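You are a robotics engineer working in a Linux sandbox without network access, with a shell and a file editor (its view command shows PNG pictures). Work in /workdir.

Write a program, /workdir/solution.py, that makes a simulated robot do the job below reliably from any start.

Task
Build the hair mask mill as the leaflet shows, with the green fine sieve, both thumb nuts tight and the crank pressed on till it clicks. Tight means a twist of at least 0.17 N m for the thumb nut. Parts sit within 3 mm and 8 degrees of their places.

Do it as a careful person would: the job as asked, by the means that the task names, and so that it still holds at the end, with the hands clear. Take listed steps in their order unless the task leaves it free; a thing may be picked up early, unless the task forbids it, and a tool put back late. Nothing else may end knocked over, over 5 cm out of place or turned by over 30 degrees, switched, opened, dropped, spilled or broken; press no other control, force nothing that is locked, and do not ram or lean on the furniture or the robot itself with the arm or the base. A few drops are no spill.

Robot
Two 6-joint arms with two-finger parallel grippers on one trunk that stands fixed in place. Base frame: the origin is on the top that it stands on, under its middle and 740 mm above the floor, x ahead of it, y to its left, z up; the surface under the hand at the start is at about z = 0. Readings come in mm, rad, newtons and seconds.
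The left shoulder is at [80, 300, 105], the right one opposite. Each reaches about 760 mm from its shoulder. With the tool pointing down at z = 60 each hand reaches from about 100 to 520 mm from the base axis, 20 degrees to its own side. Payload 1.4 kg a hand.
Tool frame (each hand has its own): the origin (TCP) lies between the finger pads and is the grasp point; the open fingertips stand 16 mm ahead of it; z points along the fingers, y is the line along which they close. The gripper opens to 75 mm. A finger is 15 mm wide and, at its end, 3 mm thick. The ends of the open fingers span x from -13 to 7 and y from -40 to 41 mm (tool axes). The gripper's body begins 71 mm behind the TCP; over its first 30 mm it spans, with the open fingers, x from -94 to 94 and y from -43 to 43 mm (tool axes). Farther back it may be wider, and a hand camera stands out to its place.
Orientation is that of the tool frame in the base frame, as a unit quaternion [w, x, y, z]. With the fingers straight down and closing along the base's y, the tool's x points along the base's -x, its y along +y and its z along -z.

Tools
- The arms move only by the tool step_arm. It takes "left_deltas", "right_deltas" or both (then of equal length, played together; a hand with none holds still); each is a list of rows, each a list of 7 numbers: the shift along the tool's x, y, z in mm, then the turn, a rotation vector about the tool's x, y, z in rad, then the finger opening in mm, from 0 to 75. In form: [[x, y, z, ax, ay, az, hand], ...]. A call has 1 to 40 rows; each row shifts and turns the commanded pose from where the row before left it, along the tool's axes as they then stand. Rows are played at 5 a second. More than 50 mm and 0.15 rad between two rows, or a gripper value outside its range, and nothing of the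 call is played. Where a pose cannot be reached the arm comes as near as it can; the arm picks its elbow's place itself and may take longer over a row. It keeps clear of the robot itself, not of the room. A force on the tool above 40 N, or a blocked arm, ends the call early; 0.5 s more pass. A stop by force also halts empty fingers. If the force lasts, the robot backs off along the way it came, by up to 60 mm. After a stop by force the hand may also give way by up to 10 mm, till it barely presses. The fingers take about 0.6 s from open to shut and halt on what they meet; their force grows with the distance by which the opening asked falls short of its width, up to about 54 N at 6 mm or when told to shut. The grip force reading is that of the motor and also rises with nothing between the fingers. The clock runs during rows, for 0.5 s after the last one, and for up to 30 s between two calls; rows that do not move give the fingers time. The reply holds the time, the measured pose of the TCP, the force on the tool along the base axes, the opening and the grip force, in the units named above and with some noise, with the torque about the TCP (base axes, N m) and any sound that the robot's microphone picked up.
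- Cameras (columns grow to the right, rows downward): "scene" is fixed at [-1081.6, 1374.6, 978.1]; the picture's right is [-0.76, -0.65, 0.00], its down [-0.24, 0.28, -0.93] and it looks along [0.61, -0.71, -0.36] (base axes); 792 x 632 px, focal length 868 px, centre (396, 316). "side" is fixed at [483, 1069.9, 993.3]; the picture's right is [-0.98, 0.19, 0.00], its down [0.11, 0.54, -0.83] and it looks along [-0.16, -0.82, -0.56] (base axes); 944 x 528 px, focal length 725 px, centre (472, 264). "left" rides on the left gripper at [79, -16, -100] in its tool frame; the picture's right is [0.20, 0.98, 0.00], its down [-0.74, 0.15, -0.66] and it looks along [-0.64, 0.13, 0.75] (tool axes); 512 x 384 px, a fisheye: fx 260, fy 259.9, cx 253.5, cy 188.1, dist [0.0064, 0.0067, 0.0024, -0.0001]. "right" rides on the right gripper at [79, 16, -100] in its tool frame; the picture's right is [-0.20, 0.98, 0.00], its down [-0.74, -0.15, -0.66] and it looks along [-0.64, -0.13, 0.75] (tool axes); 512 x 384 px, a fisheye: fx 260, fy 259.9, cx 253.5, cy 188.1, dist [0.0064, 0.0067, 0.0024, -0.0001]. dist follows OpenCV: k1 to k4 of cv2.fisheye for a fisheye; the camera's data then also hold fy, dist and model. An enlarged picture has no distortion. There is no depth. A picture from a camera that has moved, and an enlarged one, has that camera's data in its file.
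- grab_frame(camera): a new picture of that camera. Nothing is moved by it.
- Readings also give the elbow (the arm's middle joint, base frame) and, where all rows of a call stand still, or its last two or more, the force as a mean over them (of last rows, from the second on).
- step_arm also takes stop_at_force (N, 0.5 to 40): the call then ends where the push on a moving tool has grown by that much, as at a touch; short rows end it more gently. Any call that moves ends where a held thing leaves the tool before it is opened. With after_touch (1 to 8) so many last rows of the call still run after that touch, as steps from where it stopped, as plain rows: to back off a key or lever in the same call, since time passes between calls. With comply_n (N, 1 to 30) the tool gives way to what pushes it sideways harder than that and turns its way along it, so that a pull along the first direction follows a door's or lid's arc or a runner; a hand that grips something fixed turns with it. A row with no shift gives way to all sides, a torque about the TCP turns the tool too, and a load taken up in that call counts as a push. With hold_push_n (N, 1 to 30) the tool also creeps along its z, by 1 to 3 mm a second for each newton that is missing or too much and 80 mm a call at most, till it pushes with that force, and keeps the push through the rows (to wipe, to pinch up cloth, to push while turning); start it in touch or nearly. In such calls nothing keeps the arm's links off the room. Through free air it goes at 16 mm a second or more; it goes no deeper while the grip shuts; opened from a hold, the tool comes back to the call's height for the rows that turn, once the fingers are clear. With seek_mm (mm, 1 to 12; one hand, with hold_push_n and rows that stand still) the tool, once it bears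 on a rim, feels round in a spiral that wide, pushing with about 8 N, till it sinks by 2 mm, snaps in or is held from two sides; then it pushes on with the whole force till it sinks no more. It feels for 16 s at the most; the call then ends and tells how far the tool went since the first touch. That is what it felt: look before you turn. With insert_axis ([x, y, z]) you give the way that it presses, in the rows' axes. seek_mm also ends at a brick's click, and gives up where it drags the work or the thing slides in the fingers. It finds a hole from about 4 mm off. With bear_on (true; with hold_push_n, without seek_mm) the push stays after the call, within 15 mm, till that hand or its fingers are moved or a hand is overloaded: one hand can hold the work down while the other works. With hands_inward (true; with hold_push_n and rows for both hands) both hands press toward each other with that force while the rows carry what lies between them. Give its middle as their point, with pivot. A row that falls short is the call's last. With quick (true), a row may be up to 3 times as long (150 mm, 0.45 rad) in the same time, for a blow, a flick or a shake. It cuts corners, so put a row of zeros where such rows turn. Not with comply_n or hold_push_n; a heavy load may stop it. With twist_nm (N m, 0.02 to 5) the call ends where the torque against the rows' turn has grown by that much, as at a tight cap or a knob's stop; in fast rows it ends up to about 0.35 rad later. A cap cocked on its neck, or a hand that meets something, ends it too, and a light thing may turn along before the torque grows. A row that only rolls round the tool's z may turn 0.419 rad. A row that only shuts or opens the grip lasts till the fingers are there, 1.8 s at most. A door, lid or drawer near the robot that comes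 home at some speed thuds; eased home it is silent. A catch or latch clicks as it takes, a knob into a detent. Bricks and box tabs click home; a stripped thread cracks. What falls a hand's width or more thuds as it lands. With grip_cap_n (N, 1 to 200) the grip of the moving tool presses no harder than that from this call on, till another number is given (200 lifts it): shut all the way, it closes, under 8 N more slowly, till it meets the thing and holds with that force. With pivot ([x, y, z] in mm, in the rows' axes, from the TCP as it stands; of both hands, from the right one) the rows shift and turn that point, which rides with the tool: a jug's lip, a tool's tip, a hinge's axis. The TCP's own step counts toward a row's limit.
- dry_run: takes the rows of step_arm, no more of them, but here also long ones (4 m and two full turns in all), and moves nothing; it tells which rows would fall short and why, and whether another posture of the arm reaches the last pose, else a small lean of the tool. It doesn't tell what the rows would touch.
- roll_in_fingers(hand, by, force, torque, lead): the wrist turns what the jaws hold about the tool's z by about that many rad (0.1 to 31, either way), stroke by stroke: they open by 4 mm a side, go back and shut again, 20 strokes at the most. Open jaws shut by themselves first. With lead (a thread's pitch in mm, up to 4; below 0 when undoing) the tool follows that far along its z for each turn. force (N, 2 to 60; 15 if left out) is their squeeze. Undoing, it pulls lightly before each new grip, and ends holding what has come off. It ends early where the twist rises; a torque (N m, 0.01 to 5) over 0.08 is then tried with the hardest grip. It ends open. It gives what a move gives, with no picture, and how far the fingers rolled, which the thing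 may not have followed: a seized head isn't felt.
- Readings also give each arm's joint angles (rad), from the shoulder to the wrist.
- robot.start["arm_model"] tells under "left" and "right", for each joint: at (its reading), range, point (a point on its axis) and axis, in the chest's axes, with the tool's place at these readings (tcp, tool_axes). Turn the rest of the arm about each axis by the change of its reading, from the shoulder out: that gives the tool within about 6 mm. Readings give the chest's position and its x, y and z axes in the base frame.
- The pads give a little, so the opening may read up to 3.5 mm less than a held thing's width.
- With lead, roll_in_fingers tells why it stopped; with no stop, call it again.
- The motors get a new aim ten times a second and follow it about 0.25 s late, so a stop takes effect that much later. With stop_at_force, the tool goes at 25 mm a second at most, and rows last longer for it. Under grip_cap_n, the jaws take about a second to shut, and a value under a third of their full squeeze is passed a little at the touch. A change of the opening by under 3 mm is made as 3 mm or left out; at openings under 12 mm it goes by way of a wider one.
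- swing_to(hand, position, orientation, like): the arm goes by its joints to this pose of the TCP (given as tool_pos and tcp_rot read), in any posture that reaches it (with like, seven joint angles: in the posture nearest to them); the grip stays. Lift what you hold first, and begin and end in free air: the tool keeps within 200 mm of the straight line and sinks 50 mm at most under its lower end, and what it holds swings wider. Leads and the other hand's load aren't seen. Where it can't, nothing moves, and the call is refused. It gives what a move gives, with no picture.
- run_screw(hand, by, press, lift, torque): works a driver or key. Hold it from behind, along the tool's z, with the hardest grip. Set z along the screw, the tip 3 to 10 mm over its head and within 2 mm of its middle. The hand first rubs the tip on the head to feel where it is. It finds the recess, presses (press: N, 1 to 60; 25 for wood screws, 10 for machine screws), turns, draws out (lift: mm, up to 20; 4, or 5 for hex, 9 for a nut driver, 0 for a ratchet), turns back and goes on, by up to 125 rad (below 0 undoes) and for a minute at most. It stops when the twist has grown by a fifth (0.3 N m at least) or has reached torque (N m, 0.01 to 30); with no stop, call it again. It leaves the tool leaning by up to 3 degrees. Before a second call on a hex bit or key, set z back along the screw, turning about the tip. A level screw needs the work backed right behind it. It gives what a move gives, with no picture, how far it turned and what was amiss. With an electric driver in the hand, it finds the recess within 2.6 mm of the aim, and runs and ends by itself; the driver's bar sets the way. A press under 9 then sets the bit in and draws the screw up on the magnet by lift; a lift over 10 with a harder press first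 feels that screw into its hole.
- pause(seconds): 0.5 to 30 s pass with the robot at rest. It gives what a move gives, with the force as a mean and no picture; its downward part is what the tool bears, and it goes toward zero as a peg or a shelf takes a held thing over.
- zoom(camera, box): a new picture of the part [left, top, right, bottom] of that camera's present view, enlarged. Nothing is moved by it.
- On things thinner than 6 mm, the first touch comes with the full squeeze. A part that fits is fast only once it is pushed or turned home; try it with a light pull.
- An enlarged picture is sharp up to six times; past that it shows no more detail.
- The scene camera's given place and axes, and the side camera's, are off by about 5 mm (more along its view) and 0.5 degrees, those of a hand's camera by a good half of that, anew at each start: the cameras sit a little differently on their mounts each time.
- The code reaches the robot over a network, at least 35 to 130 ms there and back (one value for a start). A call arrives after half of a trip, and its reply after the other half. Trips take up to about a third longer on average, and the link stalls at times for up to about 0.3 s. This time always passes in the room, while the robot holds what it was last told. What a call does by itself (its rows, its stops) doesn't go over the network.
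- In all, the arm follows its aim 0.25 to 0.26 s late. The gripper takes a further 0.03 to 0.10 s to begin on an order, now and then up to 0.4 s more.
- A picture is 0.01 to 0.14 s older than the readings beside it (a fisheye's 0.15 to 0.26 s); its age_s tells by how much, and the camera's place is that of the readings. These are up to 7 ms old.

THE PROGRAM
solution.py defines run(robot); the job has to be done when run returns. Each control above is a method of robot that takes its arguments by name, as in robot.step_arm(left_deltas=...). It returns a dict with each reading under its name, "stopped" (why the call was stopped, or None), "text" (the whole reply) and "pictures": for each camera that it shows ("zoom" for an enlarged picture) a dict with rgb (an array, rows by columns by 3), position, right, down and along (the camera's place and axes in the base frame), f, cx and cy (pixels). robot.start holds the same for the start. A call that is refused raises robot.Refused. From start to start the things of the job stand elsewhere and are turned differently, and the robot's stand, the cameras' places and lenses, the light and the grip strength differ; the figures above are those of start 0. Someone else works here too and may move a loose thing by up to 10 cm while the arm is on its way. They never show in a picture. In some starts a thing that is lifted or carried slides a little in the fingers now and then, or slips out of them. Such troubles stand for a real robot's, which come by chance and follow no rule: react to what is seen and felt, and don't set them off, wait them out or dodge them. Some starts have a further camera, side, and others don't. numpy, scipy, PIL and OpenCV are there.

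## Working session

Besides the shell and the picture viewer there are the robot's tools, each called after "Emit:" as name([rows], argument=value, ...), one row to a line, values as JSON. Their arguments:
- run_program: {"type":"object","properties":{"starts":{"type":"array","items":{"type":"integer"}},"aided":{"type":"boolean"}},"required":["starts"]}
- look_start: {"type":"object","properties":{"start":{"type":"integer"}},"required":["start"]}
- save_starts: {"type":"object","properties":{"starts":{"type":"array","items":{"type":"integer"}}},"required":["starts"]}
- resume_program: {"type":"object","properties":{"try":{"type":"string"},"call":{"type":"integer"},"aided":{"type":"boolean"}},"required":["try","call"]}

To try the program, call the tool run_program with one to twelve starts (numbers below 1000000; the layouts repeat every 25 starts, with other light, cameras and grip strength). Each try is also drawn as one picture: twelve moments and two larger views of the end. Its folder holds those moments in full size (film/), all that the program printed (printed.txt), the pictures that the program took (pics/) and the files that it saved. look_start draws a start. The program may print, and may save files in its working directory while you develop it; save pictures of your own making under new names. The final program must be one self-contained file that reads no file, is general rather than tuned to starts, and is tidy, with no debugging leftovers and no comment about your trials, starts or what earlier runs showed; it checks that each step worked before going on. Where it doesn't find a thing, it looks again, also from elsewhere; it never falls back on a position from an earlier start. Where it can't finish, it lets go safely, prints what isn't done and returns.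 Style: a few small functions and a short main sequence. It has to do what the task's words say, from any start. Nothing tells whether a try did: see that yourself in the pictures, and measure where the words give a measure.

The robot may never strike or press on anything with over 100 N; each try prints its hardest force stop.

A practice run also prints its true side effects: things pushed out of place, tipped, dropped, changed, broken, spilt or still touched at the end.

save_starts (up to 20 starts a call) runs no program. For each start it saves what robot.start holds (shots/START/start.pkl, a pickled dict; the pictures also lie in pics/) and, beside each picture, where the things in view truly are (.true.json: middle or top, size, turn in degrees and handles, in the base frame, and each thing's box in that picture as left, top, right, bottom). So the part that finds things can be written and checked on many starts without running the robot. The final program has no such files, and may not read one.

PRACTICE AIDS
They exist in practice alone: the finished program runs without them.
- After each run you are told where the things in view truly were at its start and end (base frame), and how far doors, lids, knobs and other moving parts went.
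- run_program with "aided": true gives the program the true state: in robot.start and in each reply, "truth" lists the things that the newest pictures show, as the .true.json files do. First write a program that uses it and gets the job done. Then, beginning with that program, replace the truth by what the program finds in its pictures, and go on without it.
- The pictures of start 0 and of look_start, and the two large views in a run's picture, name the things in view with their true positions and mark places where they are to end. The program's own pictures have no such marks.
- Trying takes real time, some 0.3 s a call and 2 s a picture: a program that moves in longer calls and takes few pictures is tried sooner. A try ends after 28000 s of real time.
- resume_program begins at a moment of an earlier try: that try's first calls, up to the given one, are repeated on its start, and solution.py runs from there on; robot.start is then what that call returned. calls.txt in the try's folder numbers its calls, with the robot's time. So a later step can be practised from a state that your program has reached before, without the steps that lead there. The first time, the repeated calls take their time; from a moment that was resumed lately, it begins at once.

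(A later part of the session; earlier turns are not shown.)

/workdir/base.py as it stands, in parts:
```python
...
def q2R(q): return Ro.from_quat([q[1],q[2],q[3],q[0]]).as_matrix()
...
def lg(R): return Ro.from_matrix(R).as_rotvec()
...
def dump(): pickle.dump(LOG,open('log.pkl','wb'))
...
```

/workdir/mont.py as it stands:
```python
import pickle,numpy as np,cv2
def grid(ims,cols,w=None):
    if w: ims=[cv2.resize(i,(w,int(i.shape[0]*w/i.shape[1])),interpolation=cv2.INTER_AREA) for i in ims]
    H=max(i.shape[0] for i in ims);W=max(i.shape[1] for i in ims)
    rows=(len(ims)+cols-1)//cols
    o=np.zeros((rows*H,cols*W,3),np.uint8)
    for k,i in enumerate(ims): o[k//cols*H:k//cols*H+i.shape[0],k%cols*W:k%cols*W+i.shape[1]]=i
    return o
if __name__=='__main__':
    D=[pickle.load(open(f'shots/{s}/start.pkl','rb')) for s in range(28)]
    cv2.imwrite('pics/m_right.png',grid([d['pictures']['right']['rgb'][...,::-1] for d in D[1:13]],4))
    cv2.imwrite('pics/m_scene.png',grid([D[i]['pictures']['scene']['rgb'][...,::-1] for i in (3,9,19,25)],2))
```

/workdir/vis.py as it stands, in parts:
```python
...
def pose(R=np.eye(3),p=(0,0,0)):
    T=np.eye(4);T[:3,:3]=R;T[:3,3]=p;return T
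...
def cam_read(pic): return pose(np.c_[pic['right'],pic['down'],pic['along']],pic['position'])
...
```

View /workdir/pics/a.png

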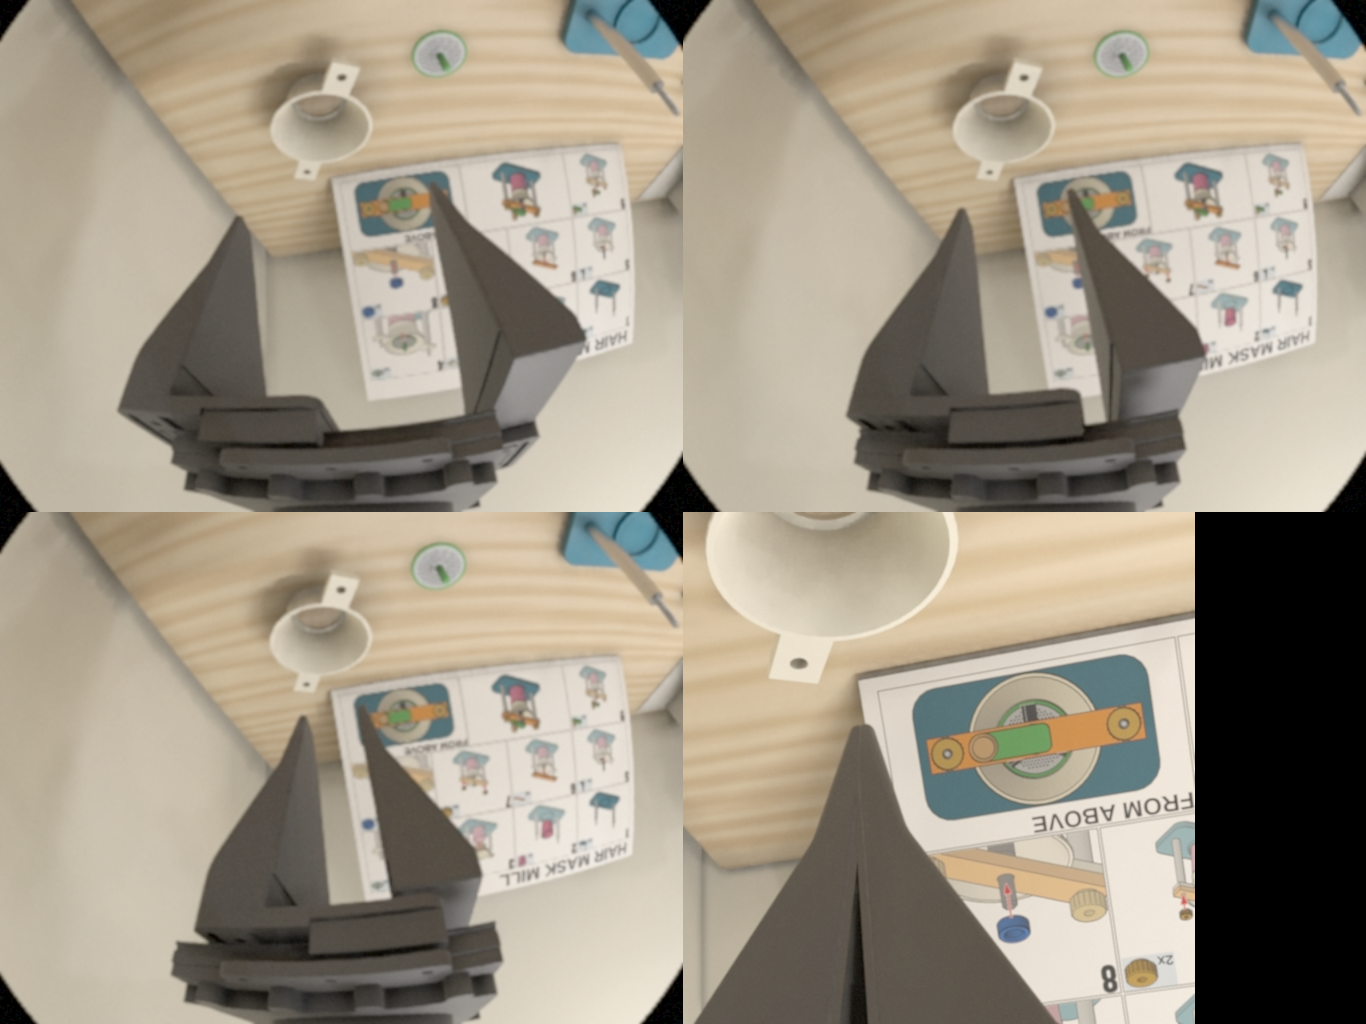

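```bash
mkdir -p /workdir/src && cd /workdir && cat > src/1_geometry.py <<'E'
"""Build the hair mask mill with two soft arms, guided by the hand cameras.

Lengths are in mm and angles in rad. A pose is a 4 x 4 matrix.
"""
import itertools
from dataclasses import dataclass, field

import cv2
import numpy as np
from scipy.spatial import ConvexHull, cKDTree
from scipy.spatial.transform import Rotation

DEG = np.pi / 180
norm = np.linalg.norm


class Trouble(Exception):
    """A step did not work out."""


# ---------------------------------------------------------------- poses

def shift(x=0.0, y=0.0, z=0.0):
    T = np.eye(4)
    T[:3, 3] = x, y, z
    return T


def turn(axis, angle):
    i, j = {"x": (1, 2), "y": (2, 0), "z": (0, 1)}[axis]
    T = np.eye(4)
    T[i, i] = T[j, j] = np.cos(angle)
    T[j, i] = np.sin(angle)
    T[i, j] = -T[j, i]
    return T


def twist(v):
    """The pose of a shift and a rotation vector."""
    T = shift(*v[:3])
    T[:3, :3] = cv2.Rodrigues(np.array(v[3:], float))[0]
    return T


def untwist(T):
    return np.r_[T[:3, 3], Rotation.from_matrix(T[:3, :3]).as_rotvec()]


def inv(T):
    out = np.eye(4)
    out[:3, :3] = T[:3, :3].T
    out[:3, 3] = -T[:3, 3] @ T[:3, :3]
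    return out


def apply(T, points):
    return np.asarray(points, float) @ T[:3, :3].T + T[:3, 3]


def unit(v):
    return v / (norm(v, axis=-1, keepdims=True) + 1e-12)


def slopes(function, x, step=1e-5):
    """The Jacobian of a function at x."""
    y = function(x)
    return np.stack([(function(x + d) - y) / step for d in np.eye(len(x)) * step], -1)


# ---------------------------------------------------------------- shapes
# An edge sample is a row: point, tangent, the normals of its two faces, and whether it is a crease.

class Lathe:
    """A profile of (r, z) corners swept round a point or round a core rectangle."""

    def __init__(self, profile, at=np.eye(4), core=(0, 0), hole=False):
        self.profile, self.core = np.array(profile, float), np.array(core, float)
        self.at, self.hole = at, hole
        self.low = self.profile[:, 1].min()
        cells = np.round((self.profile - [0, self.low]) * 10 + [0, 1]).astype(np.int32)
        self.section = cv2.fillPoly(np.zeros(cells.max(0)[::-1] + 2, np.uint8), [cells], 1)

    def holds(self, points):
        X = apply(inv(self.at), points)
        r = norm(np.maximum(abs(X[:, :2]) - self.core, 0), axis=1)
        rows, columns = self.section.shape
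        return self.section[np.clip((X[:, 2] - self.low) * 10 + 1.5, 0, rows - 1).astype(int),
                            np.minimum(r * 10 + .5, columns - 1).astype(int)] > 0

    def ring(self, angles):
        out = np.c_[np.cos(angles), np.sin(angles), 0 * angles]
        return np.sign(out) * [*self.core, 0], out

    def edges(self):
        up, rows = np.array([0, 0, 1.]), []
        runs = np.roll(self.profile, -1, 0) - self.profile
        faces = unit(runs[:, ::-1] * [1, -1])

        def normal(k, out):
            return out * faces[k, 0] + up * faces[k, 1]

        for k, ((r, z), (dr, dz)) in enumerate(zip(self.profile, runs)):
            if r > 0:
                centre, out = self.ring(midpoints(4 * np.clip(int(r * .8), 1, 16)) * 2 * np.pi)
                for axis, sign in itertools.product((0, 1), (1, -1)):
                    along = np.outer(midpoints(self.core[axis]) * 2 - 1, np.eye(3)[axis] * self.core[axis])
                    side = np.eye(3)[1 - axis] * sign
                    centre = np.r_[centre, along + side * self.core[1 - axis]]
                    out = np.r_[out, along * 0 + side]
                rows.append(np.c_[centre + out * r + up * z, np.cross(up, out), normal(k - 1, out),
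                                  normal(k, out), np.full(len(out), faces[k - 1] @ faces[k] < .9)])
            if abs(faces[k, 0]) > .3 and 2 * r + dr > 0:
                angles = midpoints(48) * 2 * np.pi
                centre, out = self.ring(angles)
                before, after = (normal(k, self.ring(angles + d)[1]) for d in (-np.pi / 48, np.pi / 48))
                for t in midpoints(np.hypot(dr, dz) / 2):
                    rows.append(np.c_[centre + out * (r + t * dr) + up * (z + t * dz),
                                      unit(out * dr + up * dz), before, after, np.zeros(48)])
        E, R = np.concatenate(rows), self.at[:3, :3]
        N = -R if self.hole else R
        return np.c_[apply(self.at, E[:, :3]), E[:, 3:6] @ R.T, E[:, 6:9] @ N.T, E[:, 9:12] @ N.T, E[:, 12]]


class Block:
    """The convex hull of some corners."""
    hole = False

    def __init__(self, corners):
        self.hull = ConvexHull(corners)

    def holds(self, points):
        planes = self.hull.equations
        return (points @ planes[:, :3].T + planes[:, 3] < 0).all(1)

    def edges(self):
        hull, rows = self.hull, []
        for f, g in ((f, g) for f, others in enumerate(hull.neighbors) for g in others if f < g):
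            m, n = hull.equations[[f, g], :3]
            if m @ n < .97:
                a, b = hull.points[np.intersect1d(hull.simplices[f], hull.simplices[g])]
                rows += [np.r_[a + t * (b - a), unit(b - a), m, n, 1] for t in midpoints(norm(b - a) / 2)]
        return np.array(rows)


class Shape:
    """Solids and holes, laid over one another in turn."""

    def __init__(self, *solids):
        self.solids = solids
        self.edges = np.concatenate([solid.edges() for solid in solids])
        self.points = self.edges[:, :3]
        self.low, self.high = self.points.min(0), self.points.max(0)
        self.middle, self.radius = (self.low + self.high) / 2, norm(self.high - self.low) / 2

    def holds(self, points):
        near = ((points > self.low - .5) & (points < self.high + .5)).all(-1)
        X = points[near]
        inside = np.zeros(len(X), bool)
        for solid in self.solids:
            inside = inside & ~solid.holds(X) if solid.hole else inside | solid.holds(X)
        near[near] = inside
        return near


def midpoints(count):
    count = int(np.ceil(count))
    return (np.arange(count) + .5) / max(count, 1)


def tube(outer, z0, z1, inner=0):
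    return [(inner, z0), (outer, z0), (outer, z1), (inner, z1)]


def pin(r, z0, z1, chamfer):
    return [(0, z0), (r, z0), (r, z1 - chamfer), (r - chamfer, z1), (0, z1)]


def box(xs, ys, zs):
    return list(itertools.product(xs, ys, zs))
E
cat > dev.py <<'E'
import glob,os,pickle,sys
def source(): return '\n\n'.join(open(f).read() for f in sorted(glob.glob('/workdir/src/*.py')))
def load(g):
    for f in sorted(glob.glob('/workdir/src/*.py')): exec(compile(open(f).read(),f,'exec'),g)
E
python3 - <<'E'
import pickle,numpy as np,cv2
from base import *
from vis import cam_read,inv,pose
# mean camera mount as read, and the finger tips' spread over starts
for h in ('left','right'):
    Cs=[]
    for s in range(28):
        d=pickle.load(open(f'/workdir/shots/{s}/start.pkl','rb'))
        T=inv(pose(q2R(d[h+'_tcp_rot']),d[h+'_tool_pos']))@cam_read(d['pictures'][h]);Cs.append(np.r_[T[:3,3],lg(T[:3,:3])])
    Cs=np.array(Cs);print(h,Cs.mean(0).round(4),Cs.std(0).round(4))
    print([ (round(p['f'],1),round(p['cx'],1),round(p['cy'],1)) for p in [pickle.load(open(f'/workdir/shots/{s}/start.pkl','rb'))['pictures'][h] for s in range(6)]])
ims=[]
for s in range(28):
    d=pickle.load(open(f'/workdir/shots/{s}/start.pkl','rb'));ims.append((d['pictures']['right']['rgb'].max(2)<70).astype(float))
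m=np.mean(ims,0);cv2.imwrite('/workdir/pics/a.png',cv2.resize((m*255).astype(np.uint8),None,fx=2,fy=2))
print(d['pictures']['right'].keys())
E
```

```text
left [  78.7164  -16.3612 -101.0343   -0.5991   -0.4881    1.3041] [0.4019 0.4412 0.1986 0.0011 0.0015 0.001 ]
[(260.0, 253.5, 188.1), (260.0, 253.5, 188.1), (260.0, 253.5, 188.1), (260.0, 253.5, 188.1), (260.0, 253.5, 188.1), (260.0, 253.5, 188.1)]
right [ 78.7605  16.3696 -99.9073  -0.5147  -0.6328   1.6895] [0.3856 0.2972 0.1718 0.0012 0.0014 0.0014]
[(260.0, 253.5, 188.1), (260.0, 253.5, 188.1), (260.0, 253.5, 188.1), (260.0, 253.5, 188.1), (260.0, 253.5, 188.1), (260.0, 253.5, 188.1)]
dict_keys(['position', 'right', 'down', 'along', 'f', 'cx', 'cy', 'fy', 'dist', 'model', 'age_s', 'rgb'])
```

View /workdir/pics/a.png

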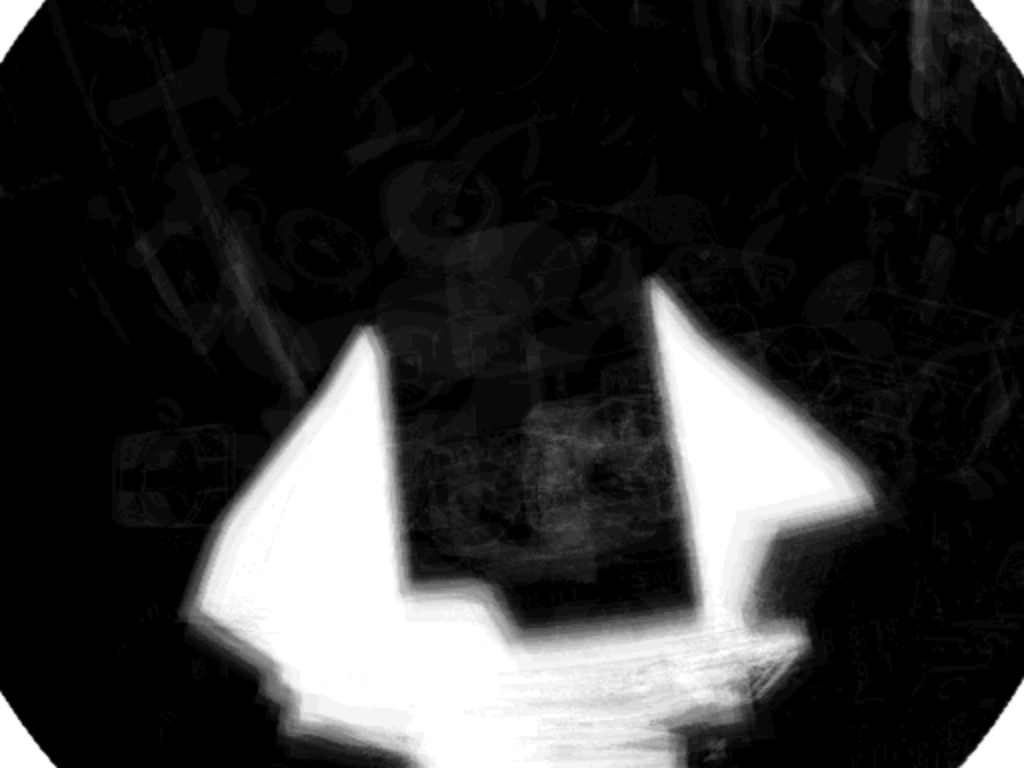

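```bash
cd /workdir && cat > src/3_camera.py <<'E'
# ---------------------------------------------------------------- pictures

SIGHT_STEPS = np.r_[.7, 1.3, np.arange(2, 20.), np.arange(20, 150, 2.)]


class Picture:
    """A plain (fisheye) or enlarged (pinhole) picture of a hand camera."""

    def __init__(self, data):
        self.rgb = data["rgb"]
        self.size = np.array(self.rgb.shape[1::-1])
        self.focal = np.array([data["f"], data.get("fy", data["f"])])
        self.centre = np.array([data["cx"], data["cy"]]) - .5
        self.lens = np.r_[data["dist"][::-1], 1] if "dist" in data else None

    def project(self, X):
        if self.lens is None:
            scale = 1 / np.maximum(X[..., 2], 1e-3)
        else:
            r = np.hypot(X[..., 0], X[..., 1]) + 1e-9
            angle = np.arctan2(r, X[..., 2])
            scale = angle * np.polyval(self.lens, angle ** 2) / r
        return X[..., :2] * scale[..., None] * self.focal + self.centre

    def ray(self, pixel):
        x = (pixel - self.centre) / self.focal
        if self.lens is None:
            return unit(np.r_[x, 1])
        angle = norm(x)
        for _ in range(6):
            angle = norm(x) / np.polyval(self.lens, angle ** 2)
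        return np.r_[unit(x) * np.sin(angle), np.cos(angle)]

    def shows(self, X, border=4):
        u = self.project(X)
        return (u > border).all(-1) & (u < self.size - border).all(-1) & (X[..., 2] > .5 * norm(X, axis=-1))

    def smooth(self):
        """The picture with less grain and stronger colours."""
        image = cv2.GaussianBlur(self.rgb.astype(np.float32), (0, 0), 1.0)
        return 2 * image - image.mean(2, keepdims=True)

    def edge_peaks(self, pixels, normals, reach):
        """Strength (0 to 1) and place of the edges that cross each normal."""
        steps, image = np.arange(-reach - 2, reach + 3.), self.smooth()
        line = pixels[:, None] + normals[:, None] * steps[:, None]
        beside = (normals[:, ::-1] * [1, -1])[:, None]
        a, b, c = (cv2.remap(image, (line + k * beside).astype(np.float32), None, cv2.INTER_LINEAR,
                             borderMode=cv2.BORDER_REPLICATE) for k in (-1.5, 0, 1.5))
        colour, askew = (a + b + c) / 3, norm(c - a, axis=2)[:, 2:-2] / 3
        slope = norm(colour[:, 2:] - colour[:, :-2], axis=2) / 2
        a, b, c = slope[:, :-2], slope[:, 1:-1], slope[:, 2:]
        peak = (b > a) & (b >= c) & (askew < .6 * b)
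        faint = .05 * (colour[:, 2:-2].mean(2) + 25)
        return peak * b ** 2 / (b ** 2 + faint ** 2), steps[2:-2] + peak * .5 * (a - c) / np.minimum(a - 2 * b + c, -1e-9)


def visible_edges(shape, T, screens):
    """The edge samples that a camera at the origin sees of a shape at T, past the (shape, pose) screens."""
    E = shape.edges
    sight = unit(inv(T)[:3, 3] - E[:, :3])
    a, b = (sight * E[:, 6:9]).sum(1), (sight * E[:, 9:12]).sum(1)
    facing = (a * b <= 0) | ((E[:, 12] > 0) & (a > 0) & (b > 0))
    E, sight = E[facing], sight[facing]
    rays = (E[:, :3] + .3 * unit(E[:, 6:9] + E[:, 9:12]))[:, None] + sight[:, None] * SIGHT_STEPS[:, None]
    hidden = shape.holds(rays).any(1)
    for screen, pose in screens:
        hidden[~hidden] = screen.holds(apply(inv(pose) @ T, rays[~hidden])).any(1)
    return E[~hidden]


class Outline:
    """The edges found in one picture near those of a shape."""

    def __init__(self, picture, edges, T, reach):
        self.picture, self.points = picture, edges[:, :3]
        X = apply(T, self.points)
        self.pixels = picture.project(X)
        along = picture.project(X + edges[:, 3:6] @ T[:3, :3].T * .1) - self.pixels
        self.normals = unit(along[:, ::-1] * [1, -1])
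        self.scale = picture.focal[0] / norm(X, axis=1)
        self.strength, self.place = picture.edge_peaks(self.pixels, self.normals, int(2 * reach * self.scale.max()) + 3)

    def offsets(self, T):
        return ((self.picture.project(apply(T, self.points)) - self.pixels) * self.normals).sum(1)

    def match(self, T, reach):
        """For each sample: how well it lies on an edge, the miss in pixels, and the miss's weight."""
        spread = np.maximum(.6 * reach * self.scale, .9)
        miss = self.place - self.offsets(T)[:, None]
        merit = self.strength * np.exp(-.5 * (miss / spread[:, None]) ** 2)
        best = np.arange(len(miss)), merit.argmax(1)
        return merit[best], miss[best], merit[best] / np.maximum(spread, .25 * self.scale) ** 2 / 4


def fit_edges(pictures, shape, T, prior, information, screens, reach):
    """Refine the pose T in the camera's frame. Gives the pose, its covariance and a score from 0 to 1."""
    for span in (reach, reach / 2, min(reach / 3, .8), .5):
        edges = visible_edges(shape, T, screens)
        shown = [(picture, edges[picture.shows(apply(T, edges[:, :3]))]) for picture in pictures]
        outlines = [Outline(picture, part, T, span) for picture, part in shown if len(part) > 5]
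        if not outlines:
            return T, np.linalg.inv(information), 0.
        J = np.concatenate([slopes(lambda v: o.offsets(T @ twist(v)), np.zeros(6)) for o in outlines])
        for k in range(5):
            merit, miss, weight = np.concatenate([o.match(T, span * .85 ** k) for o in outlines], axis=1)
            H = information + J.T @ (J * weight[:, None])
            T = T @ twist(np.linalg.solve(H, J.T @ (weight * miss) - information @ untwist(inv(prior) @ T)))
    return T, np.linalg.inv(H), merit.mean()
E
cat > src/4_arm.py <<'E'
# ---------------------------------------------------------------- arms
# Joints: azimuth, shoulder, elbow, wrist pitch, wrist side and roll.

LIMITS = np.array([[-2.58, -1.536, .035, -1.536, -1.535, -2.059], [2.58, 2.059, 3.054, 1.536, 1.535, 2.059]])
FLANGE = turn("y", np.pi / 2) @ shift(44, 0, 166.3)
FRICTION = np.array([.42, 1.1, 1.05, .87, .8, .75]) * DEG
DOWN = turn("y", np.pi)


def links(side, q):
    """The frames of the upper arm, the forearm, the wrist and the tool."""
    upper = shift(60, 300 * side, 105) @ turn("z", q[0]) @ shift(20) @ turn("y", q[1])
    fore = upper @ shift(z=264) @ turn("y", q[2] - np.pi / 2)
    wrist = fore @ shift(245, 0, 60) @ turn("y", q[3])
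    return upper, fore, wrist, wrist @ shift(74) @ turn("z", q[4]) @ turn("x", q[5]) @ FLANGE


def joints(side, tool):
    """The joint angles that put the tool at a pose, or None."""
    flange = tool @ inv(FLANGE)
    x, y, z = flange[:3, 3] - [60, 300 * side, 105]
    azimuth = np.arctan2(y, x)
    M = turn("z", -azimuth) @ flange
    pitch = np.arctan2(-M[2, 0], M[0, 0])
    r, z = np.hypot(x, y) - 20 - 74 * np.cos(pitch), z + 74 * np.sin(pitch)
    forearm = np.hypot(245, 60)
    cosine = (r * r + z * z - 264 ** 2 - forearm ** 2) / (2 * 264 * forearm)
    if abs(cosine) > 1:
        return None
    bend = np.arccos(cosine)
    shoulder = np.arctan2(r, z) - np.arctan2(forearm * np.sin(bend), 264 + forearm * cosine)
    elbow = bend + np.arctan2(60, 245)
    return np.array([azimuth, shoulder, elbow, pitch - shoulder - elbow + np.pi / 2,
                     np.arcsin(np.clip(M[1, 0], -1, 1)), np.arctan2(-M[1, 2], M[1, 1])])


def leeway(q):
    """How far the joints are from their nearest limit."""
    return -1. if q is None else min((q - LIMITS[0]).min(), (LIMITS[1] - q).min())


def between(a, b, step):
    """Evenly spaced joint angles after a, up to b."""
    count = max(1, int(np.ceil(norm(b - a) / step)))
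    return [a + (b - a) * k / count for k in range(1, count + 1)]


class Arm:
    """One arm as its motors see it, with a joint servo that works against the friction."""

    def __init__(self, robot, name, side):
        self.robot, self.name, self.side = robot, name, side
        self.lag = np.array([-FRICTION, FRICTION])
        self.read(robot.start)
        self.opening = min(self.width, 75.)
        start = robot.start["pictures"][name]
        camera = shift(*start["position"])
        camera[:3, :3] = Rotation.from_matrix(np.c_[start["right"], start["down"], start["along"]]).as_matrix()
        self.mount, self.lens = inv(self.tool(self.q)) @ camera, Picture(start)
        self.aim_at(self.q)

    def tool(self, q):
        return links(self.side, q)[3]

    def read(self, reply):
        """Take the joint angles from the readings; the tool's position is the finest of them."""
        T = shift(*reply[self.name + "_tool_pos"])
        T[:3, :3] = Rotation.from_quat(np.roll(reply[self.name + "_tcp_rot"], -1)).as_matrix()
        a = np.array(reply[self.name + "_joint angles"])[[0, 1, 3, 4, 5, 6]]
        q = (a - [0, 0, 0, 0, np.pi / 2, 0]) * [-self.side, 1, 1, 1, self.side, -self.side]
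        weight = np.array([1, 1, 1, .01, .01, .01]) ** -1. * 10
        J = slopes(lambda v: untwist(inv(T) @ self.tool(v)) * weight, q)
        self.q = q - np.linalg.solve(J.T @ J + 1e6 * np.eye(6), J.T @ (untwist(inv(T) @ self.tool(q)) * weight))
        self.width, self.text = reply[self.name + "_gripper_width"], reply["text"]

    def aim_at(self, q):
        """Give the motors an absolute aim close to where they are; rows only count from the last aim."""
        self.aim = np.clip(q, LIMITS[0] + DEG, LIMITS[1] - DEG)
        T = self.tool(self.aim)
        self.read(self.robot.swing_to(hand=self.name, position=T[:3, 3].tolist(),
                                      orientation=np.roll(Rotation.from_matrix(T[:3, :3]).as_quat(), 1).tolist()))

    def send(self, aims, opening=None, **options):
        """Play joint aims, one to a row. Gives the reason if the call was stopped."""
        self.opening = self.opening if opening is None else float(np.clip(opening, 0, 75))
        rows = []
        for aim in np.clip(aims, LIMITS[0] + .2 * DEG, LIMITS[1] - .2 * DEG):
            row = untwist(inv(self.tool(self.aim)) @ self.tool(aim))
            for q in between(self.aim, aim, norm(aim - self.aim) / max(norm(row[:3]) / 45, norm(row[3:]) / .14, .5) + 1e-9):
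                rows.append([*untwist(inv(self.tool(self.aim)) @ self.tool(q)).tolist(), self.opening])
                self.aim = q
        for k in range(0, len(rows), 40):
            reply = self.robot.step_arm(**{self.name + "_deltas": rows[k:k + 40]}, **options)
            self.read(reply)
            if reply["stopped"] or "out of reach" in reply["text"]:
                self.aim_at(self.q)
                return reply["stopped"] or "out of reach"
        return None

    def lead(self, motion, least=.1 * DEG):
        """How far the aim has to be ahead of each joint for a motion; the middle of its play for none."""
        return np.where(motion > least, self.lag[1], np.where(motion < -least, self.lag[0], self.lag.mean(0)))

    def follow(self, path, opening=None, learn=True, **options):
        """Move through a list of joint angles and learn how far each joint trails its aim."""
        path = np.array([self.q, *path])
        heading, aims = np.zeros(6), []
        for k in range(1, len(path)):
            ahead = path[min(k + 2, len(path) - 1)] - path[k - 1]
            heading = np.where(abs(ahead) > .1 * DEG, ahead, heading)
            aims.append(path[k] + self.lead(heading))
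        stopped = self.send(aims + aims[-1:] * 2, opening, **options)
        if learn and not stopped:
            short = np.clip(path[-1] - self.q, -.6 * DEG, .6 * DEG) * (heading != 0)
            self.lag += np.where([heading < 0, heading > 0], .6, .3) * short
        return stopped

    def picture(self, box=None):
        reply = self.robot.zoom(camera=self.name, box=box) if box else self.robot.grab_frame(camera=self.name)
        return Picture(reply["pictures"]["zoom" if box else self.name])
E
cat > svy.py <<'E'
import dev,pickle;dev.load(globals())
np.set_printoptions(precision=2,suppress=True,linewidth=200)
d=pickle.load(open('shots/0/start.pkl','rb'));pic=Picture(d['pictures']['right'])
C=shift(78.8,16.4,-99.9)@twist([0,0,0,-.5147,-.6328,1.6895])
M=np.mean([(pickle.load(open(f'shots/{s}/start.pkl','rb'))['pictures']['right']['rgb'].max(2)<70) for s in range(28)],0)>.4
M=cv2.dilate(M.astype(np.uint8),np.ones((15,15),np.uint8))>0;M[300:,90:430]=True
G=np.array([(x,y,10) for x in range(20,590,25) for y in range(-670,120,25) if np.hypot(x-60,y+300)>85 and np.hypot(x,y)>75 and np.hypot(x-60,y+300)<560])
def spheres(q):
    u,f,w,t=links(-1,q)
    S=[(apply(u,[0,0,z]),40) for z in (0,70,130,200,264)]+[(apply(f,p),38) for p in ([60,0,60],[120,0,60],[180,0,60],[245,0,60])]+[(apply(w,[74,0,z]),35) for z in (0,70)]
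    H=[(apply(t,p),r) for p,r in (((0,40,16),5),((0,-40,16),5),((-100,60,-65),5),((-100,-60,-65),5),((10,60,-65),5),((10,-60,-65),5),((94,16,-112),20),((-44,0,-130),30))]
    return S,H
def quality(q):
    if leeway(q)<.08: return None
    S,H=spheres(q)
    for p,r in S[3:]+H:
        if p[2]-r<180 or p[1]-r<-395 or p[1]+r>170 or p[0]+r>430+.3*(p[2]-180) or np.hypot(p[0],p[1])<r+70: return None
    cam=links(-1,q)[3]@C;X=apply(inv(cam),G);u=np.clip(pic.project(X),0,pic.size-1).astype(int)
    ok=pic.shows(X,14)&~M[u[:,1],u[:,0]];c=cam[:3,3];v=G-c;D=norm(v,axis=1);v=v/D[:,None]
    for p,r in S+[(np.array([60,-300,50.]),50),(np.array([0,0,40.]),50)]:
        t=np.clip(v@(p-c),0,D);ok&=norm(c+v*t[:,None]-p,axis=1)>r+8
    res=D/260/np.sqrt(-v[:,2])
    return ok*np.clip((2.7-res)/1.2,0,1)
rng=np.random.default_rng(0);Q=[];V=[]
while len(Q)<6000:
    q=rng.uniform([-.4,-1,.6,.3,-.6,-2],[1.5,.6,2.4,1.45,.6,2]);v=quality(q)
    if v is not None: Q.append(q);V.append(v)
Q=np.array(Q);V=np.array(V)
def score(rest,V):
    s=np.sort(np.r_[rest,np.zeros((2,len(G)))],0);a=np.maximum(s[-1],V);b=np.maximum(np.minimum(s[-1],V),s[-2])
    return (np.sqrt(a)+.4*np.sqrt(b)).mean(-1)
for n in (5,6):
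    sel=list(rng.integers(len(Q),size=n))
    for it in range(5):
        for k in range(n): sel[k]=score(V[sel[:k]+sel[k+1:]],V).argmax()
    q=Q[sel].copy();v=V[sel].copy()
    for it in range(6000):
        k=it%n;q2=np.round(q[k]+rng.normal(0,.08,6),2);v2=quality(q2);rest=np.delete(v,k,0)
        if v2 is not None and score(rest,v2)>score(rest,v[k]): q[k]=q2;v[k]=v2
    print(n,score(v[1:],v[0]),'unseen',(v.max(0)==0).mean(),'once',((v>0).sum(0)<2).mean());print(q.round(2).tolist());print([links(-1,x)[3][:3,3].round().tolist() for x in q])
    for x in range(570,0,-50): print(''.join((lambda m:str(int((v[:,m]>0).sum())) if m.any() else ' ')((G[:,0]==x)&(G[:,1]==y)) for y in range(105,-671,-25)))
E
time python3 svy.py
```

```text
5 1.1119911435431353 unseen 0.0547945205479452 once 0.1430745814307458
[[0.16, -0.38, 2.04, 1.22, 0.64, 1.69], [-0.17, 0.02, 1.46, 1.33, 0.32, 1.38], [0.33, 0.05, 1.53, 1.24, 0.42, 1.74], [0.12, -0.5, 1.87, 1.43, -0.32, 0.68], [0.03, -0.3, 1.75, 1.42, -0.44, 1.6]]
[[259.0, -132.0, 214.0], [398.0, -263.0, 242.0], [358.0, -84.0, 231.0], [232.0, -306.0, 206.0], [305.0, -324.0, 212.0]]
       2213333322222222222      
    2223223332233442232222221   
 2222222334333333332333332222100
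22222222233333333323333333322100
22222222122233343212233333321100
22222222222222233222222222222100
22222222322222222332222222222200
22222223333322232233322222211210
22222222212222122222333222211110
22222222222111     2233332222110
2222  2222222       323333221110
22      222222      222211000000
6 1.1772940976183517 unseen 0.0213089802130898 once 0.106544901065449
[[0.35, -0.29, 1.96, 1.14, 0.51, 1.77], [-0.17, 0.03, 1.41, 1.36, 0.27, 1.44], [0.47, 0.24, 1.28, 1.37, 0.38, 1.65], [0.13, -0.62, 1.93, 1.44, -0.3, 0.57], [0.0, 0.15, 1.32, 1.45, -0.14, 0.04], [0.12, -0.75, 1.97, 1.29, -0.58, 1.71]]
[[270.0, -97.0, 209.0], [402.0, -271.0, 249.0], [353.0, -36.0, 229.0], [207.0, -307.0, 205.0], [367.0, -321.0, 208.0], [260.0, -331.0, 251.0]]
       2222322223322221111      
    3222233444443332222233322   
 2222344433444443333334433332211
22222233334444434333344444333221
22222222455555544322344444442211
22222222122223332222233333333211
22222222322222213333222223333321
22222223222211122233322222221110
22222222222222222222332222222110
22222222222211     3233322222110
2222  2222222       223332222110
22      222222      122111110000
real	0m11.647s
user	0m11.203s
sys	0m0.559s
```

```bash
cd /workdir && cat > svy2.py <<'E'
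exec(open('svy.py').read().split('rng=')[0])
P=np.array([[0.35, -0.29, 1.96, 1.14, 0.51, 1.77], [-0.17, 0.03, 1.41, 1.36, 0.27, 1.44], [0.47, 0.24, 1.28, 1.37, 0.38, 1.65], [0.13, -0.62, 1.93, 1.44, -0.3, 0.57], [0.0, 0.15, 1.32, 1.45, -0.14, 0.04], [0.12, -0.75, 1.97, 1.29, -0.58, 1.71]])
q0=np.array([0,.44-.35,1.3,1.4,0,0])
def ext(a,b):
    E=[]
    for q in between(a,b,.05):
        S,H=spheres(q);E+=[(p[2]-r,p[1]-r,-(p[0]+r-.3*(p[2]-180))) for p,r in S[3:]+H]
    return np.min(E,0)
best=min(itertools.permutations(range(6)),key=lambda o:sum(norm(a-b) for a,b in zip([q0]+[P[i] for i in o],[P[i] for i in o])));print(best)
for a,b in zip([q0]+[P[i] for i in best],[P[i] for i in best]): print(b,ext(a,b))
for i in best: print((links(-1,P[i])[3]@C)[:3,[3,2]].T.ravel())
E
python3 svy2.py
cat > harness.py <<'E'
import sys,pickle,time,traceback
sys.path.insert(0,'/workdir')
class Tap:
    def __init__(s,robot):
        s._r=robot;s.start=robot.start;s.Refused=robot.Refused;s.log=[];s.n=0;s.truth=robot.start.get('truth')
    def __getattr__(s,k):
        f=getattr(s._r,k)
        def g(**kw):
            r=f(**kw);s.n+=1
            if r.get('truth'): s.truth=r['truth']
            s.log.append((k,kw,r));return r
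        return g
E
cat > solution.py <<'E'
import sys;sys.path.insert(0,'/workdir')
import dev,pickle;dev.load(globals())
from harness import Tap
P=np.array([[0.0, 0.15, 1.32, 1.45, -0.14, 0.04],[0.13, -0.62, 1.93, 1.44, -0.3, 0.57],[0.12, -0.75, 1.97, 1.29, -0.58, 1.71],[0.35, -0.29, 1.96, 1.14, 0.51, 1.77],[-0.17, 0.03, 1.41, 1.36, 0.27, 1.44],[0.47, 0.24, 1.28, 1.37, 0.38, 1.65]])
def run(robot):
    robot=Tap(robot);out=[]
    try:
        arms=[Arm(robot,'right',-1),Arm(robot,'left',1)]
        for a in arms: a.follow(between(a.q,a.q-[0,.35,0,0,0,0],.1))
        for a in arms:
            m=np.array([-a.side,1,1,1,-a.side,-a.side])
            for k,q in enumerate(P):
                a.follow(between(a.q,q*m,.13),75);print((np.degrees(q*m-a.q)).round(2))
                a.picture();out.append(dict(side=a.side,q=a.q,w=a.width,data=robot.log[-1][2]['pictures'][a.name],truth=robot.truth,tag='survey',mount=a.mount))
                if k==2:
                    for g in (75,30,0):
                        if g<75: a.send([a.aim]*5,g)
                        a.picture([150,110,400,300] if g==75 else [180,120,340,260]);out.append(dict(side=a.side,q=a.q,w=a.width,data=robot.log[-1][2]['pictures']['zoom'],tag='finger',mount=a.mount))
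            a.follow(between(a.q,np.array([0,-.6,1.95,1.3,0,0]),.13))
    finally: pickle.dump(out,open('log.pkl','wb'))
E
```

```text
(4, 3, 5, 0, 2, 1)
[ 0.    0.15  1.32  1.45 -0.14  0.04] [ 182.1  -380.72 -427.59]
[ 0.13 -0.62  1.93  1.44 -0.3   0.57] [ 185.03 -390.73 -419.39]
[ 0.12 -0.75  1.97  1.29 -0.58  1.71] [ 186.81 -402.72 -278.46]
[ 0.35 -0.29  1.96  1.14  0.51  1.77] [ 173.32 -388.64 -339.15]
[0.47 0.24 1.28 1.37 0.38 1.65] [ 184.41 -356.89 -427.88]
[-0.17  0.03  1.41  1.36  0.27  1.44] [ 202.13 -394.85 -440.24]
[ 269.48 -288.18  284.33    0.78   -0.26   -0.57]
[ 114.06 -235.57  256.02    0.74   -0.57   -0.36]
[ 242.5  -214.1   301.02    0.11   -0.92   -0.37]
[255.03 -85.48 335.86   0.12  -0.13  -0.99]
[329.77  -9.18 352.4    0.19  -0.25  -0.95]
[ 377.28 -215.35  361.52    0.18   -0.47   -0.87]
```

Emit:
run_program(starts=[3,12,21,9], aided=true)

```text
start 3: the program ran to its end; ended at 53 s after 40 calls; force stops 0; side effects: none; picture: runs/013_start3/film.png
truly, at the start (base frame, mm): catch cup middle [125.0, -530.0, 29.0], turned 61.0 degrees; mill hopper middle [376.0, -555.0, 23.0], turned 88.0 degrees; fine sieve middle [120.0, -634.0, 13.0], turned -141.0 degrees; mill paddle middle [205.0, -341.0, 36.0], turned -87.0 degrees; bridge bar middle [471.0, -493.0, 5.0], turned 103.0 degrees; spacer ring middle [272.0, -549.0, 5.0], turned 75.0 degrees; thumb nut middle [326.0, -120.0, 7.0], turned -152.0 degrees; thumb nut middle [191.0, -248.0, 7.0], turned -158.0 degrees; crank middle [431.0, -156.0, 10.0], turned -138.0 degrees; brush frame middle [423.0, 303.0, 4.0], turned 2.0 degrees; mill stand middle [331.0, -302.0, 70.0], turned -90.0 degrees; brush cushion middle [283.0, 303.0, 6.0], turned -5.0 degrees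; green comb row middle [411.0, 169.0, 21.0], turned -90.0 degrees; blue comb row middle [411.0, 133.0, 21.0], turned -90.0 degrees; red comb row middle [411.0, 97.0, 21.0], turned -90.0 degrees; brush back middle [291.0, 112.0, 16.0], turned -90.0 degrees
truly, at the end (base frame, mm): catch cup middle [125.0, -530.0, 29.0], turned 61.0 degrees; mill hopper middle [376.0, -555.0, 23.0], turned 88.0 degrees; fine sieve middle [120.0, -634.0, 13.0], turned -141.0 degrees; mill paddle middle [205.0, -341.0, 36.0], turned -87.0 degrees; bridge bar middle [471.0, -493.0, 5.0], turned 103.0 degrees; spacer ring middle [272.0, -549.0, 5.0], turned 75.0 degrees; thumb nut middle [326.0, -120.0, 7.0], turned -152.0 degrees; thumb nut middle [191.0, -248.0, 7.0], turned -158.0 degrees; crank middle [431.0, -156.0, 10.0], turned -138.0 degrees; brush cushion middle [283.0, 303.0, 6.0], turned -5.0 degrees; mill stand middle [331.0, -302.0, 70.0], turned -90.0 degrees; coarse sieve middle [266.0, -452.0, 13.0], turned -90.0 degrees; brush back middle [291.0, 112.0, 16.0], turned -90.0 degrees; brush frame middle [423.0, 303.0, 4.0], turned 2.0 degrees; green comb row middle [411.0, 169.0, 21.0], turned -90.0 degrees; blue comb row middle [411.0, 133.0, 21.0], turned -90.0 degrees
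[ 0.13 -0.69 -0.18 -0.4  -0.13 -0.45]
[-0.61  1.24 -0.41  1.41  0.23 -0.21]
[-0.02  0.57  0.15 -0.4  -0.14  0.08]
[ 0.6  -1.04  2.01 -0.14  0.63  0.49]
[-0.02 -0.27  0.23 -0.24  0.19  0.11]
[-0.46  0.84 -1.51 -0.69 -0.17 -0.14]
[-0.04 -0.95  0.9  -0.82 -0.14  0.28]
[ 0.18  0.79 -0.61  0.54  0.19 -0.26]
[-1.22  1.05 -0.34  0.26  0.92 -1.18]
[ 0.5  -0.33 -0.51 -0.09 -0.53  0.98]
[ 0.24 -0.56  0.66 -0.17 -0.58  0.12]
[ 0.14  1.33 -1.21 -0.44  0.31 -0.1 ]

start 12: the program ran to its end; ended at 54 s after 40 calls; force stops 0; side effects: none; picture: runs/013_start12/film.png
truly, at the start (base frame, mm): catch cup middle [236.0, -353.0, 29.0], turned 83.0 degrees; mill hopper middle [344.0, -197.0, 23.0], turned -17.0 degrees; fine sieve middle [126.0, -75.0, 13.0], turned -5.0 degrees; mill paddle middle [105.0, -172.0, 36.0], turned -171.0 degrees; bridge bar middle [225.0, 230.0, 5.0], turned 143.0 degrees; spacer ring middle [303.0, -343.0, 5.0], turned -136.0 degrees; thumb nut middle [428.0, 56.0, 7.0], turned -124.0 degrees; thumb nut middle [121.0, 35.0, 7.0], turned -78.0 degrees; crank middle [358.0, 232.0, 10.0], turned 168.0 degrees; thumb screw middle [346.0, 348.0, 16.0], turned -90.0 degrees; yellow comb row middle [361.0, 411.0, 21.0], turned -90.0 degrees; red comb row middle [361.0, 447.0, 21.0], turned -90.0 degrees; blue comb row middle [361.0, 483.0, 21.0], turned -90.0 degrees; leaflet middle [566.0, -119.0, 133.0], turned -91.0 degrees; green comb row middle [361.0, 519.0, 21.0], turned -90.0 degrees; brush back middle [241.0, 462.0, 16.0], turned -90.0 degrees
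truly, at the end (base frame, mm): catch cup middle [236.0, -353.0, 29.0], turned 83.0 degrees; mill hopper middle [344.0, -197.0, 23.0], turned -17.0 degrees; fine sieve middle [126.0, -75.0, 13.0], turned -5.0 degrees; mill paddle middle [105.0, -172.0, 36.0], turned -171.0 degrees; bridge bar middle [225.0, 230.0, 5.0], turned 143.0 degrees; spacer ring middle [303.0, -343.0, 5.0], turned -136.0 degrees; thumb nut middle [428.0, 56.0, 7.0], turned -124.0 degrees; thumb nut middle [121.0, 35.0, 7.0], turned -78.0 degrees; crank middle [358.0, 232.0, 10.0], turned 168.0 degrees; thumb screw middle [346.0, 348.0, 16.0], turned -90.0 degrees; yellow comb row middle [361.0, 411.0, 21.0], turned -90.0 degrees; brush back middle [241.0, 462.0, 16.0], turned -90.0 degrees; red comb row middle [361.0, 447.0, 21.0], turned -90.0 degrees; coarse sieve middle [216.0, -102.0, 13.0], turned -90.0 degrees; blue comb row middle [361.0, 483.0, 21.0], turned -90.0 degrees; mill stand middle [281.0, 48.0, 70.0], turned -90.0 degrees
[ 0.22 -0.16 -0.66 -0.   -0.15  0.04]
[ 0.34  0.85  0.2   1.35 -0.15  0.45]
[ 0.    0.57 -0.02 -0.41  0.11 -0.31]
[-0.44 -1.02  0.71 -0.07  0.52 -0.47]
[ 0.03 -0.35 -0.09 -0.22  0.3   0.13]
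[-0.32  0.39 -0.17 -0.74 -0.35 -0.06]
[-0.09 -0.28 -0.86 -0.04  0.22 -0.08]
[ 0.65  0.68  0.04 -0.   -0.26  0.52]
[-0.03  0.18  0.3  -0.54  0.1  -0.08]
[-0.   -0.5  -0.22  0.26 -0.39 -0.13]
[ 0.03  0.28 -0.71  0.37 -0.09  0.52]
[ 0.07 -0.63  0.66 -0.09  0.08 -0.23]

start 21: the program ran to its end; ended at 59 s after 40 calls; force stops 0; side effects: none; picture: runs/013_start21/film.png
truly, at the start (base frame, mm): catch cup middle [173.0, -539.0, 29.0], turned 103.0 degrees; mill hopper middle [351.0, -458.0, 23.0], turned -9.0 degrees; fine sieve middle [403.0, -610.0, 13.0], turned -122.0 degrees; mill paddle middle [296.0, -623.0, 36.0], turned -9.0 degrees; bridge bar middle [425.0, -238.0, 5.0], turned 92.0 degrees; spacer ring middle [473.0, -494.0, 5.0], turned -126.0 degrees; thumb nut middle [275.0, -48.0, 7.0], turned 178.0 degrees; thumb nut middle [541.0, -118.0, 7.0], turned 37.0 degrees; crank middle [217.0, -139.0, 10.0], turned -105.0 degrees; green comb row middle [411.0, 269.0, 21.0], turned -90.0 degrees; blue comb row middle [411.0, 233.0, 21.0], turned -90.0 degrees; red comb row middle [411.0, 197.0, 21.0], turned -90.0 degrees; brush frame middle [423.0, 403.0, 4.0], turned 2.0 degrees; brush back middle [291.0, 212.0, 16.0], turned -90.0 degrees; yellow comb row middle [411.0, 161.0, 21.0], turned -90.0 degrees; brush cushion middle [283.0, 403.0, 6.0], turned -5.0 degrees
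truly, at the end (base frame, mm): catch cup middle [173.0, -539.0, 29.0], turned 103.0 degrees; mill hopper middle [351.0, -458.0, 23.0], turned -9.0 degrees; fine sieve middle [403.0, -610.0, 13.0], turned -122.0 degrees; mill paddle middle [296.0, -623.0, 36.0], turned -9.0 degrees; bridge bar middle [425.0, -238.0, 5.0], turned 92.0 degrees; spacer ring middle [473.0, -494.0, 5.0], turned -126.0 degrees; thumb nut middle [275.0, -48.0, 7.0], turned 178.0 degrees; thumb nut middle [541.0, -118.0, 7.0], turned 37.0 degrees; crank middle [217.0, -139.0, 10.0], turned -105.0 degrees; coarse sieve middle [266.0, -352.0, 13.0], turned -90.0 degrees; brush back middle [291.0, 212.0, 16.0], turned -90.0 degrees; brush cushion middle [283.0, 403.0, 6.0], turned -5.0 degrees; mill stand middle [331.0, -202.0, 70.0], turned -90.0 degrees; green comb row middle [411.0, 269.0, 21.0], turned -90.0 degrees; blue comb row middle [411.0, 233.0, 21.0], turned -90.0 degrees; red comb row middle [411.0, 197.0, 21.0], turned -90.0 degrees
[-0.46 -0.45 -0.18 -0.12 -0.13 -0.  ]
[-0.6   0.77 -0.28  0.82 -0.   -0.55]
[ 1.11  0.24 -0.11  0.01 -0.38  0.84]
[ 0.84 -0.53 -0.1  -0.25  0.32  0.54]
[ 0.09 -0.66  1.17 -0.69  0.06 -0.19]
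[-0.84  0.15  0.44 -0.49  0.2  -0.86]
[ 0.24 -0.41 -0.01 -0.05  0.07  0.11]
[-0.05  0.53  0.27  1.4   0.19 -0.36]
[ 0.12  0.27 -0.4  -0.93 -0.45  0.74]
[-0.   -0.63  0.94 -0.24 -0.21  0.  ]
[-0.07 -0.2  -0.22  0.03  0.03  0.13]
[ 0.29  0.58 -1.63 -0.68  0.03 -0.08]

start 9: the program ran to its end; ended at 54 s after 40 calls; force stops 0; side effects: none; picture: runs/013_start9/film.png
truly, at the start (base frame, mm): catch cup middle [119.0, 0.0, 29.0], turned 74.0 degrees; mill hopper middle [251.0, -305.0, 23.0], turned -11.0 degrees; fine sieve middle [228.0, 107.0, 13.0], turned -73.0 degrees; mill paddle middle [409.0, -427.0, 36.0], turned 124.0 degrees; bridge bar middle [364.0, -27.0, 5.0], turned -101.0 degrees; spacer ring middle [312.0, -172.0, 5.0], turned -144.0 degrees; thumb nut middle [67.0, -142.0, 7.0], turned -130.0 degrees; thumb nut middle [193.0, 180.0, 7.0], turned -153.0 degrees; crank middle [304.0, 162.0, 10.0], turned 98.0 degrees; yellow comb row middle [311.0, 311.0, 21.0], turned -90.0 degrees; red comb row middle [311.0, 347.0, 21.0], turned -90.0 degrees; thumb screw middle [296.0, 248.0, 16.0], turned -90.0 degrees; blue comb row middle [311.0, 383.0, 21.0], turned -90.0 degrees; green comb row middle [311.0, 419.0, 21.0], turned -90.0 degrees; leaflet middle [534.0, 418.0, 133.0], turned -90.0 degrees; leaflet middle [505.0, -139.0, 133.0], turned -90.0 degrees
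truly, at the end (base frame, mm): catch cup middle [119.0, 0.0, 29.0], turned 74.0 degrees; mill hopper middle [251.0, -305.0, 23.0], turned -11.0 degrees; fine sieve middle [228.0, 107.0, 13.0], turned -73.0 degrees; mill paddle middle [409.0, -427.0, 36.0], turned 124.0 degrees; bridge bar middle [364.0, -27.0, 5.0], turned -101.0 degrees; spacer ring middle [312.0, -172.0, 5.0], turned -144.0 degrees; thumb nut middle [67.0, -142.0, 7.0], turned -130.0 degrees; thumb nut middle [193.0, 180.0, 7.0], turned -153.0 degrees; crank middle [304.0, 162.0, 10.0], turned 98.0 degrees; thumb screw middle [296.0, 248.0, 16.0], turned -90.0 degrees; yellow comb row middle [311.0, 311.0, 21.0], turned -90.0 degrees; brush back middle [191.0, 362.0, 16.0], turned -90.0 degrees; red comb row middle [311.0, 347.0, 21.0], turned -90.0 degrees; blue comb row middle [311.0, 383.0, 21.0], turned -90.0 degrees; green comb row middle [311.0, 419.0, 21.0], turned -90.0 degrees; coarse sieve middle [166.0, -202.0, 13.0], turned -90.0 degrees
[-0.09 -0.47 -0.24  0.03 -0.07  0.14]
[-0.28  0.98 -0.11  0.92  0.19 -0.21]
[ 0.27  0.79 -0.1  -0.51 -0.35  0.71]
[ 0.28 -0.8   0.4  -0.48  0.24 -0.11]
[-0.14  0.41 -0.91  0.57  0.13 -0.14]
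[-0.32 -0.84  1.33 -0.92  0.09 -0.14]
[ 0.03 -0.34  0.21 -0.24  0.2   0.  ]
[ 0.04  0.27  0.1  -0.09 -0.11 -0.27]
[-0.09  0.62 -0.34  0.01  0.31  0.12]
[ 0.05 -1.02  0.28  0.03 -0.79  0.25]
[-0.45 -0.31 -0.49  0.37  0.12 -0.15]
[ 0.42  0.24  0.47 -0.43  0.09 -0.06]
```

```bash
cd /workdir && python3 -c "
import pickle,cv2,numpy as np
from mont import grid
L=pickle.load(open('runs/013_start3/log.pkl','rb'))
cv2.imwrite('pics/a.png',grid([l['data']['rgb'][...,::-1] for l in L if l['tag']=='survey'],4))
"; ls runs/013_start3/pics | head -8
```

```text
000_left.json
000_left.png
000_right.json
000_right.png
000_scene.json
000_scene.png
000_side.json
000_side.png
```

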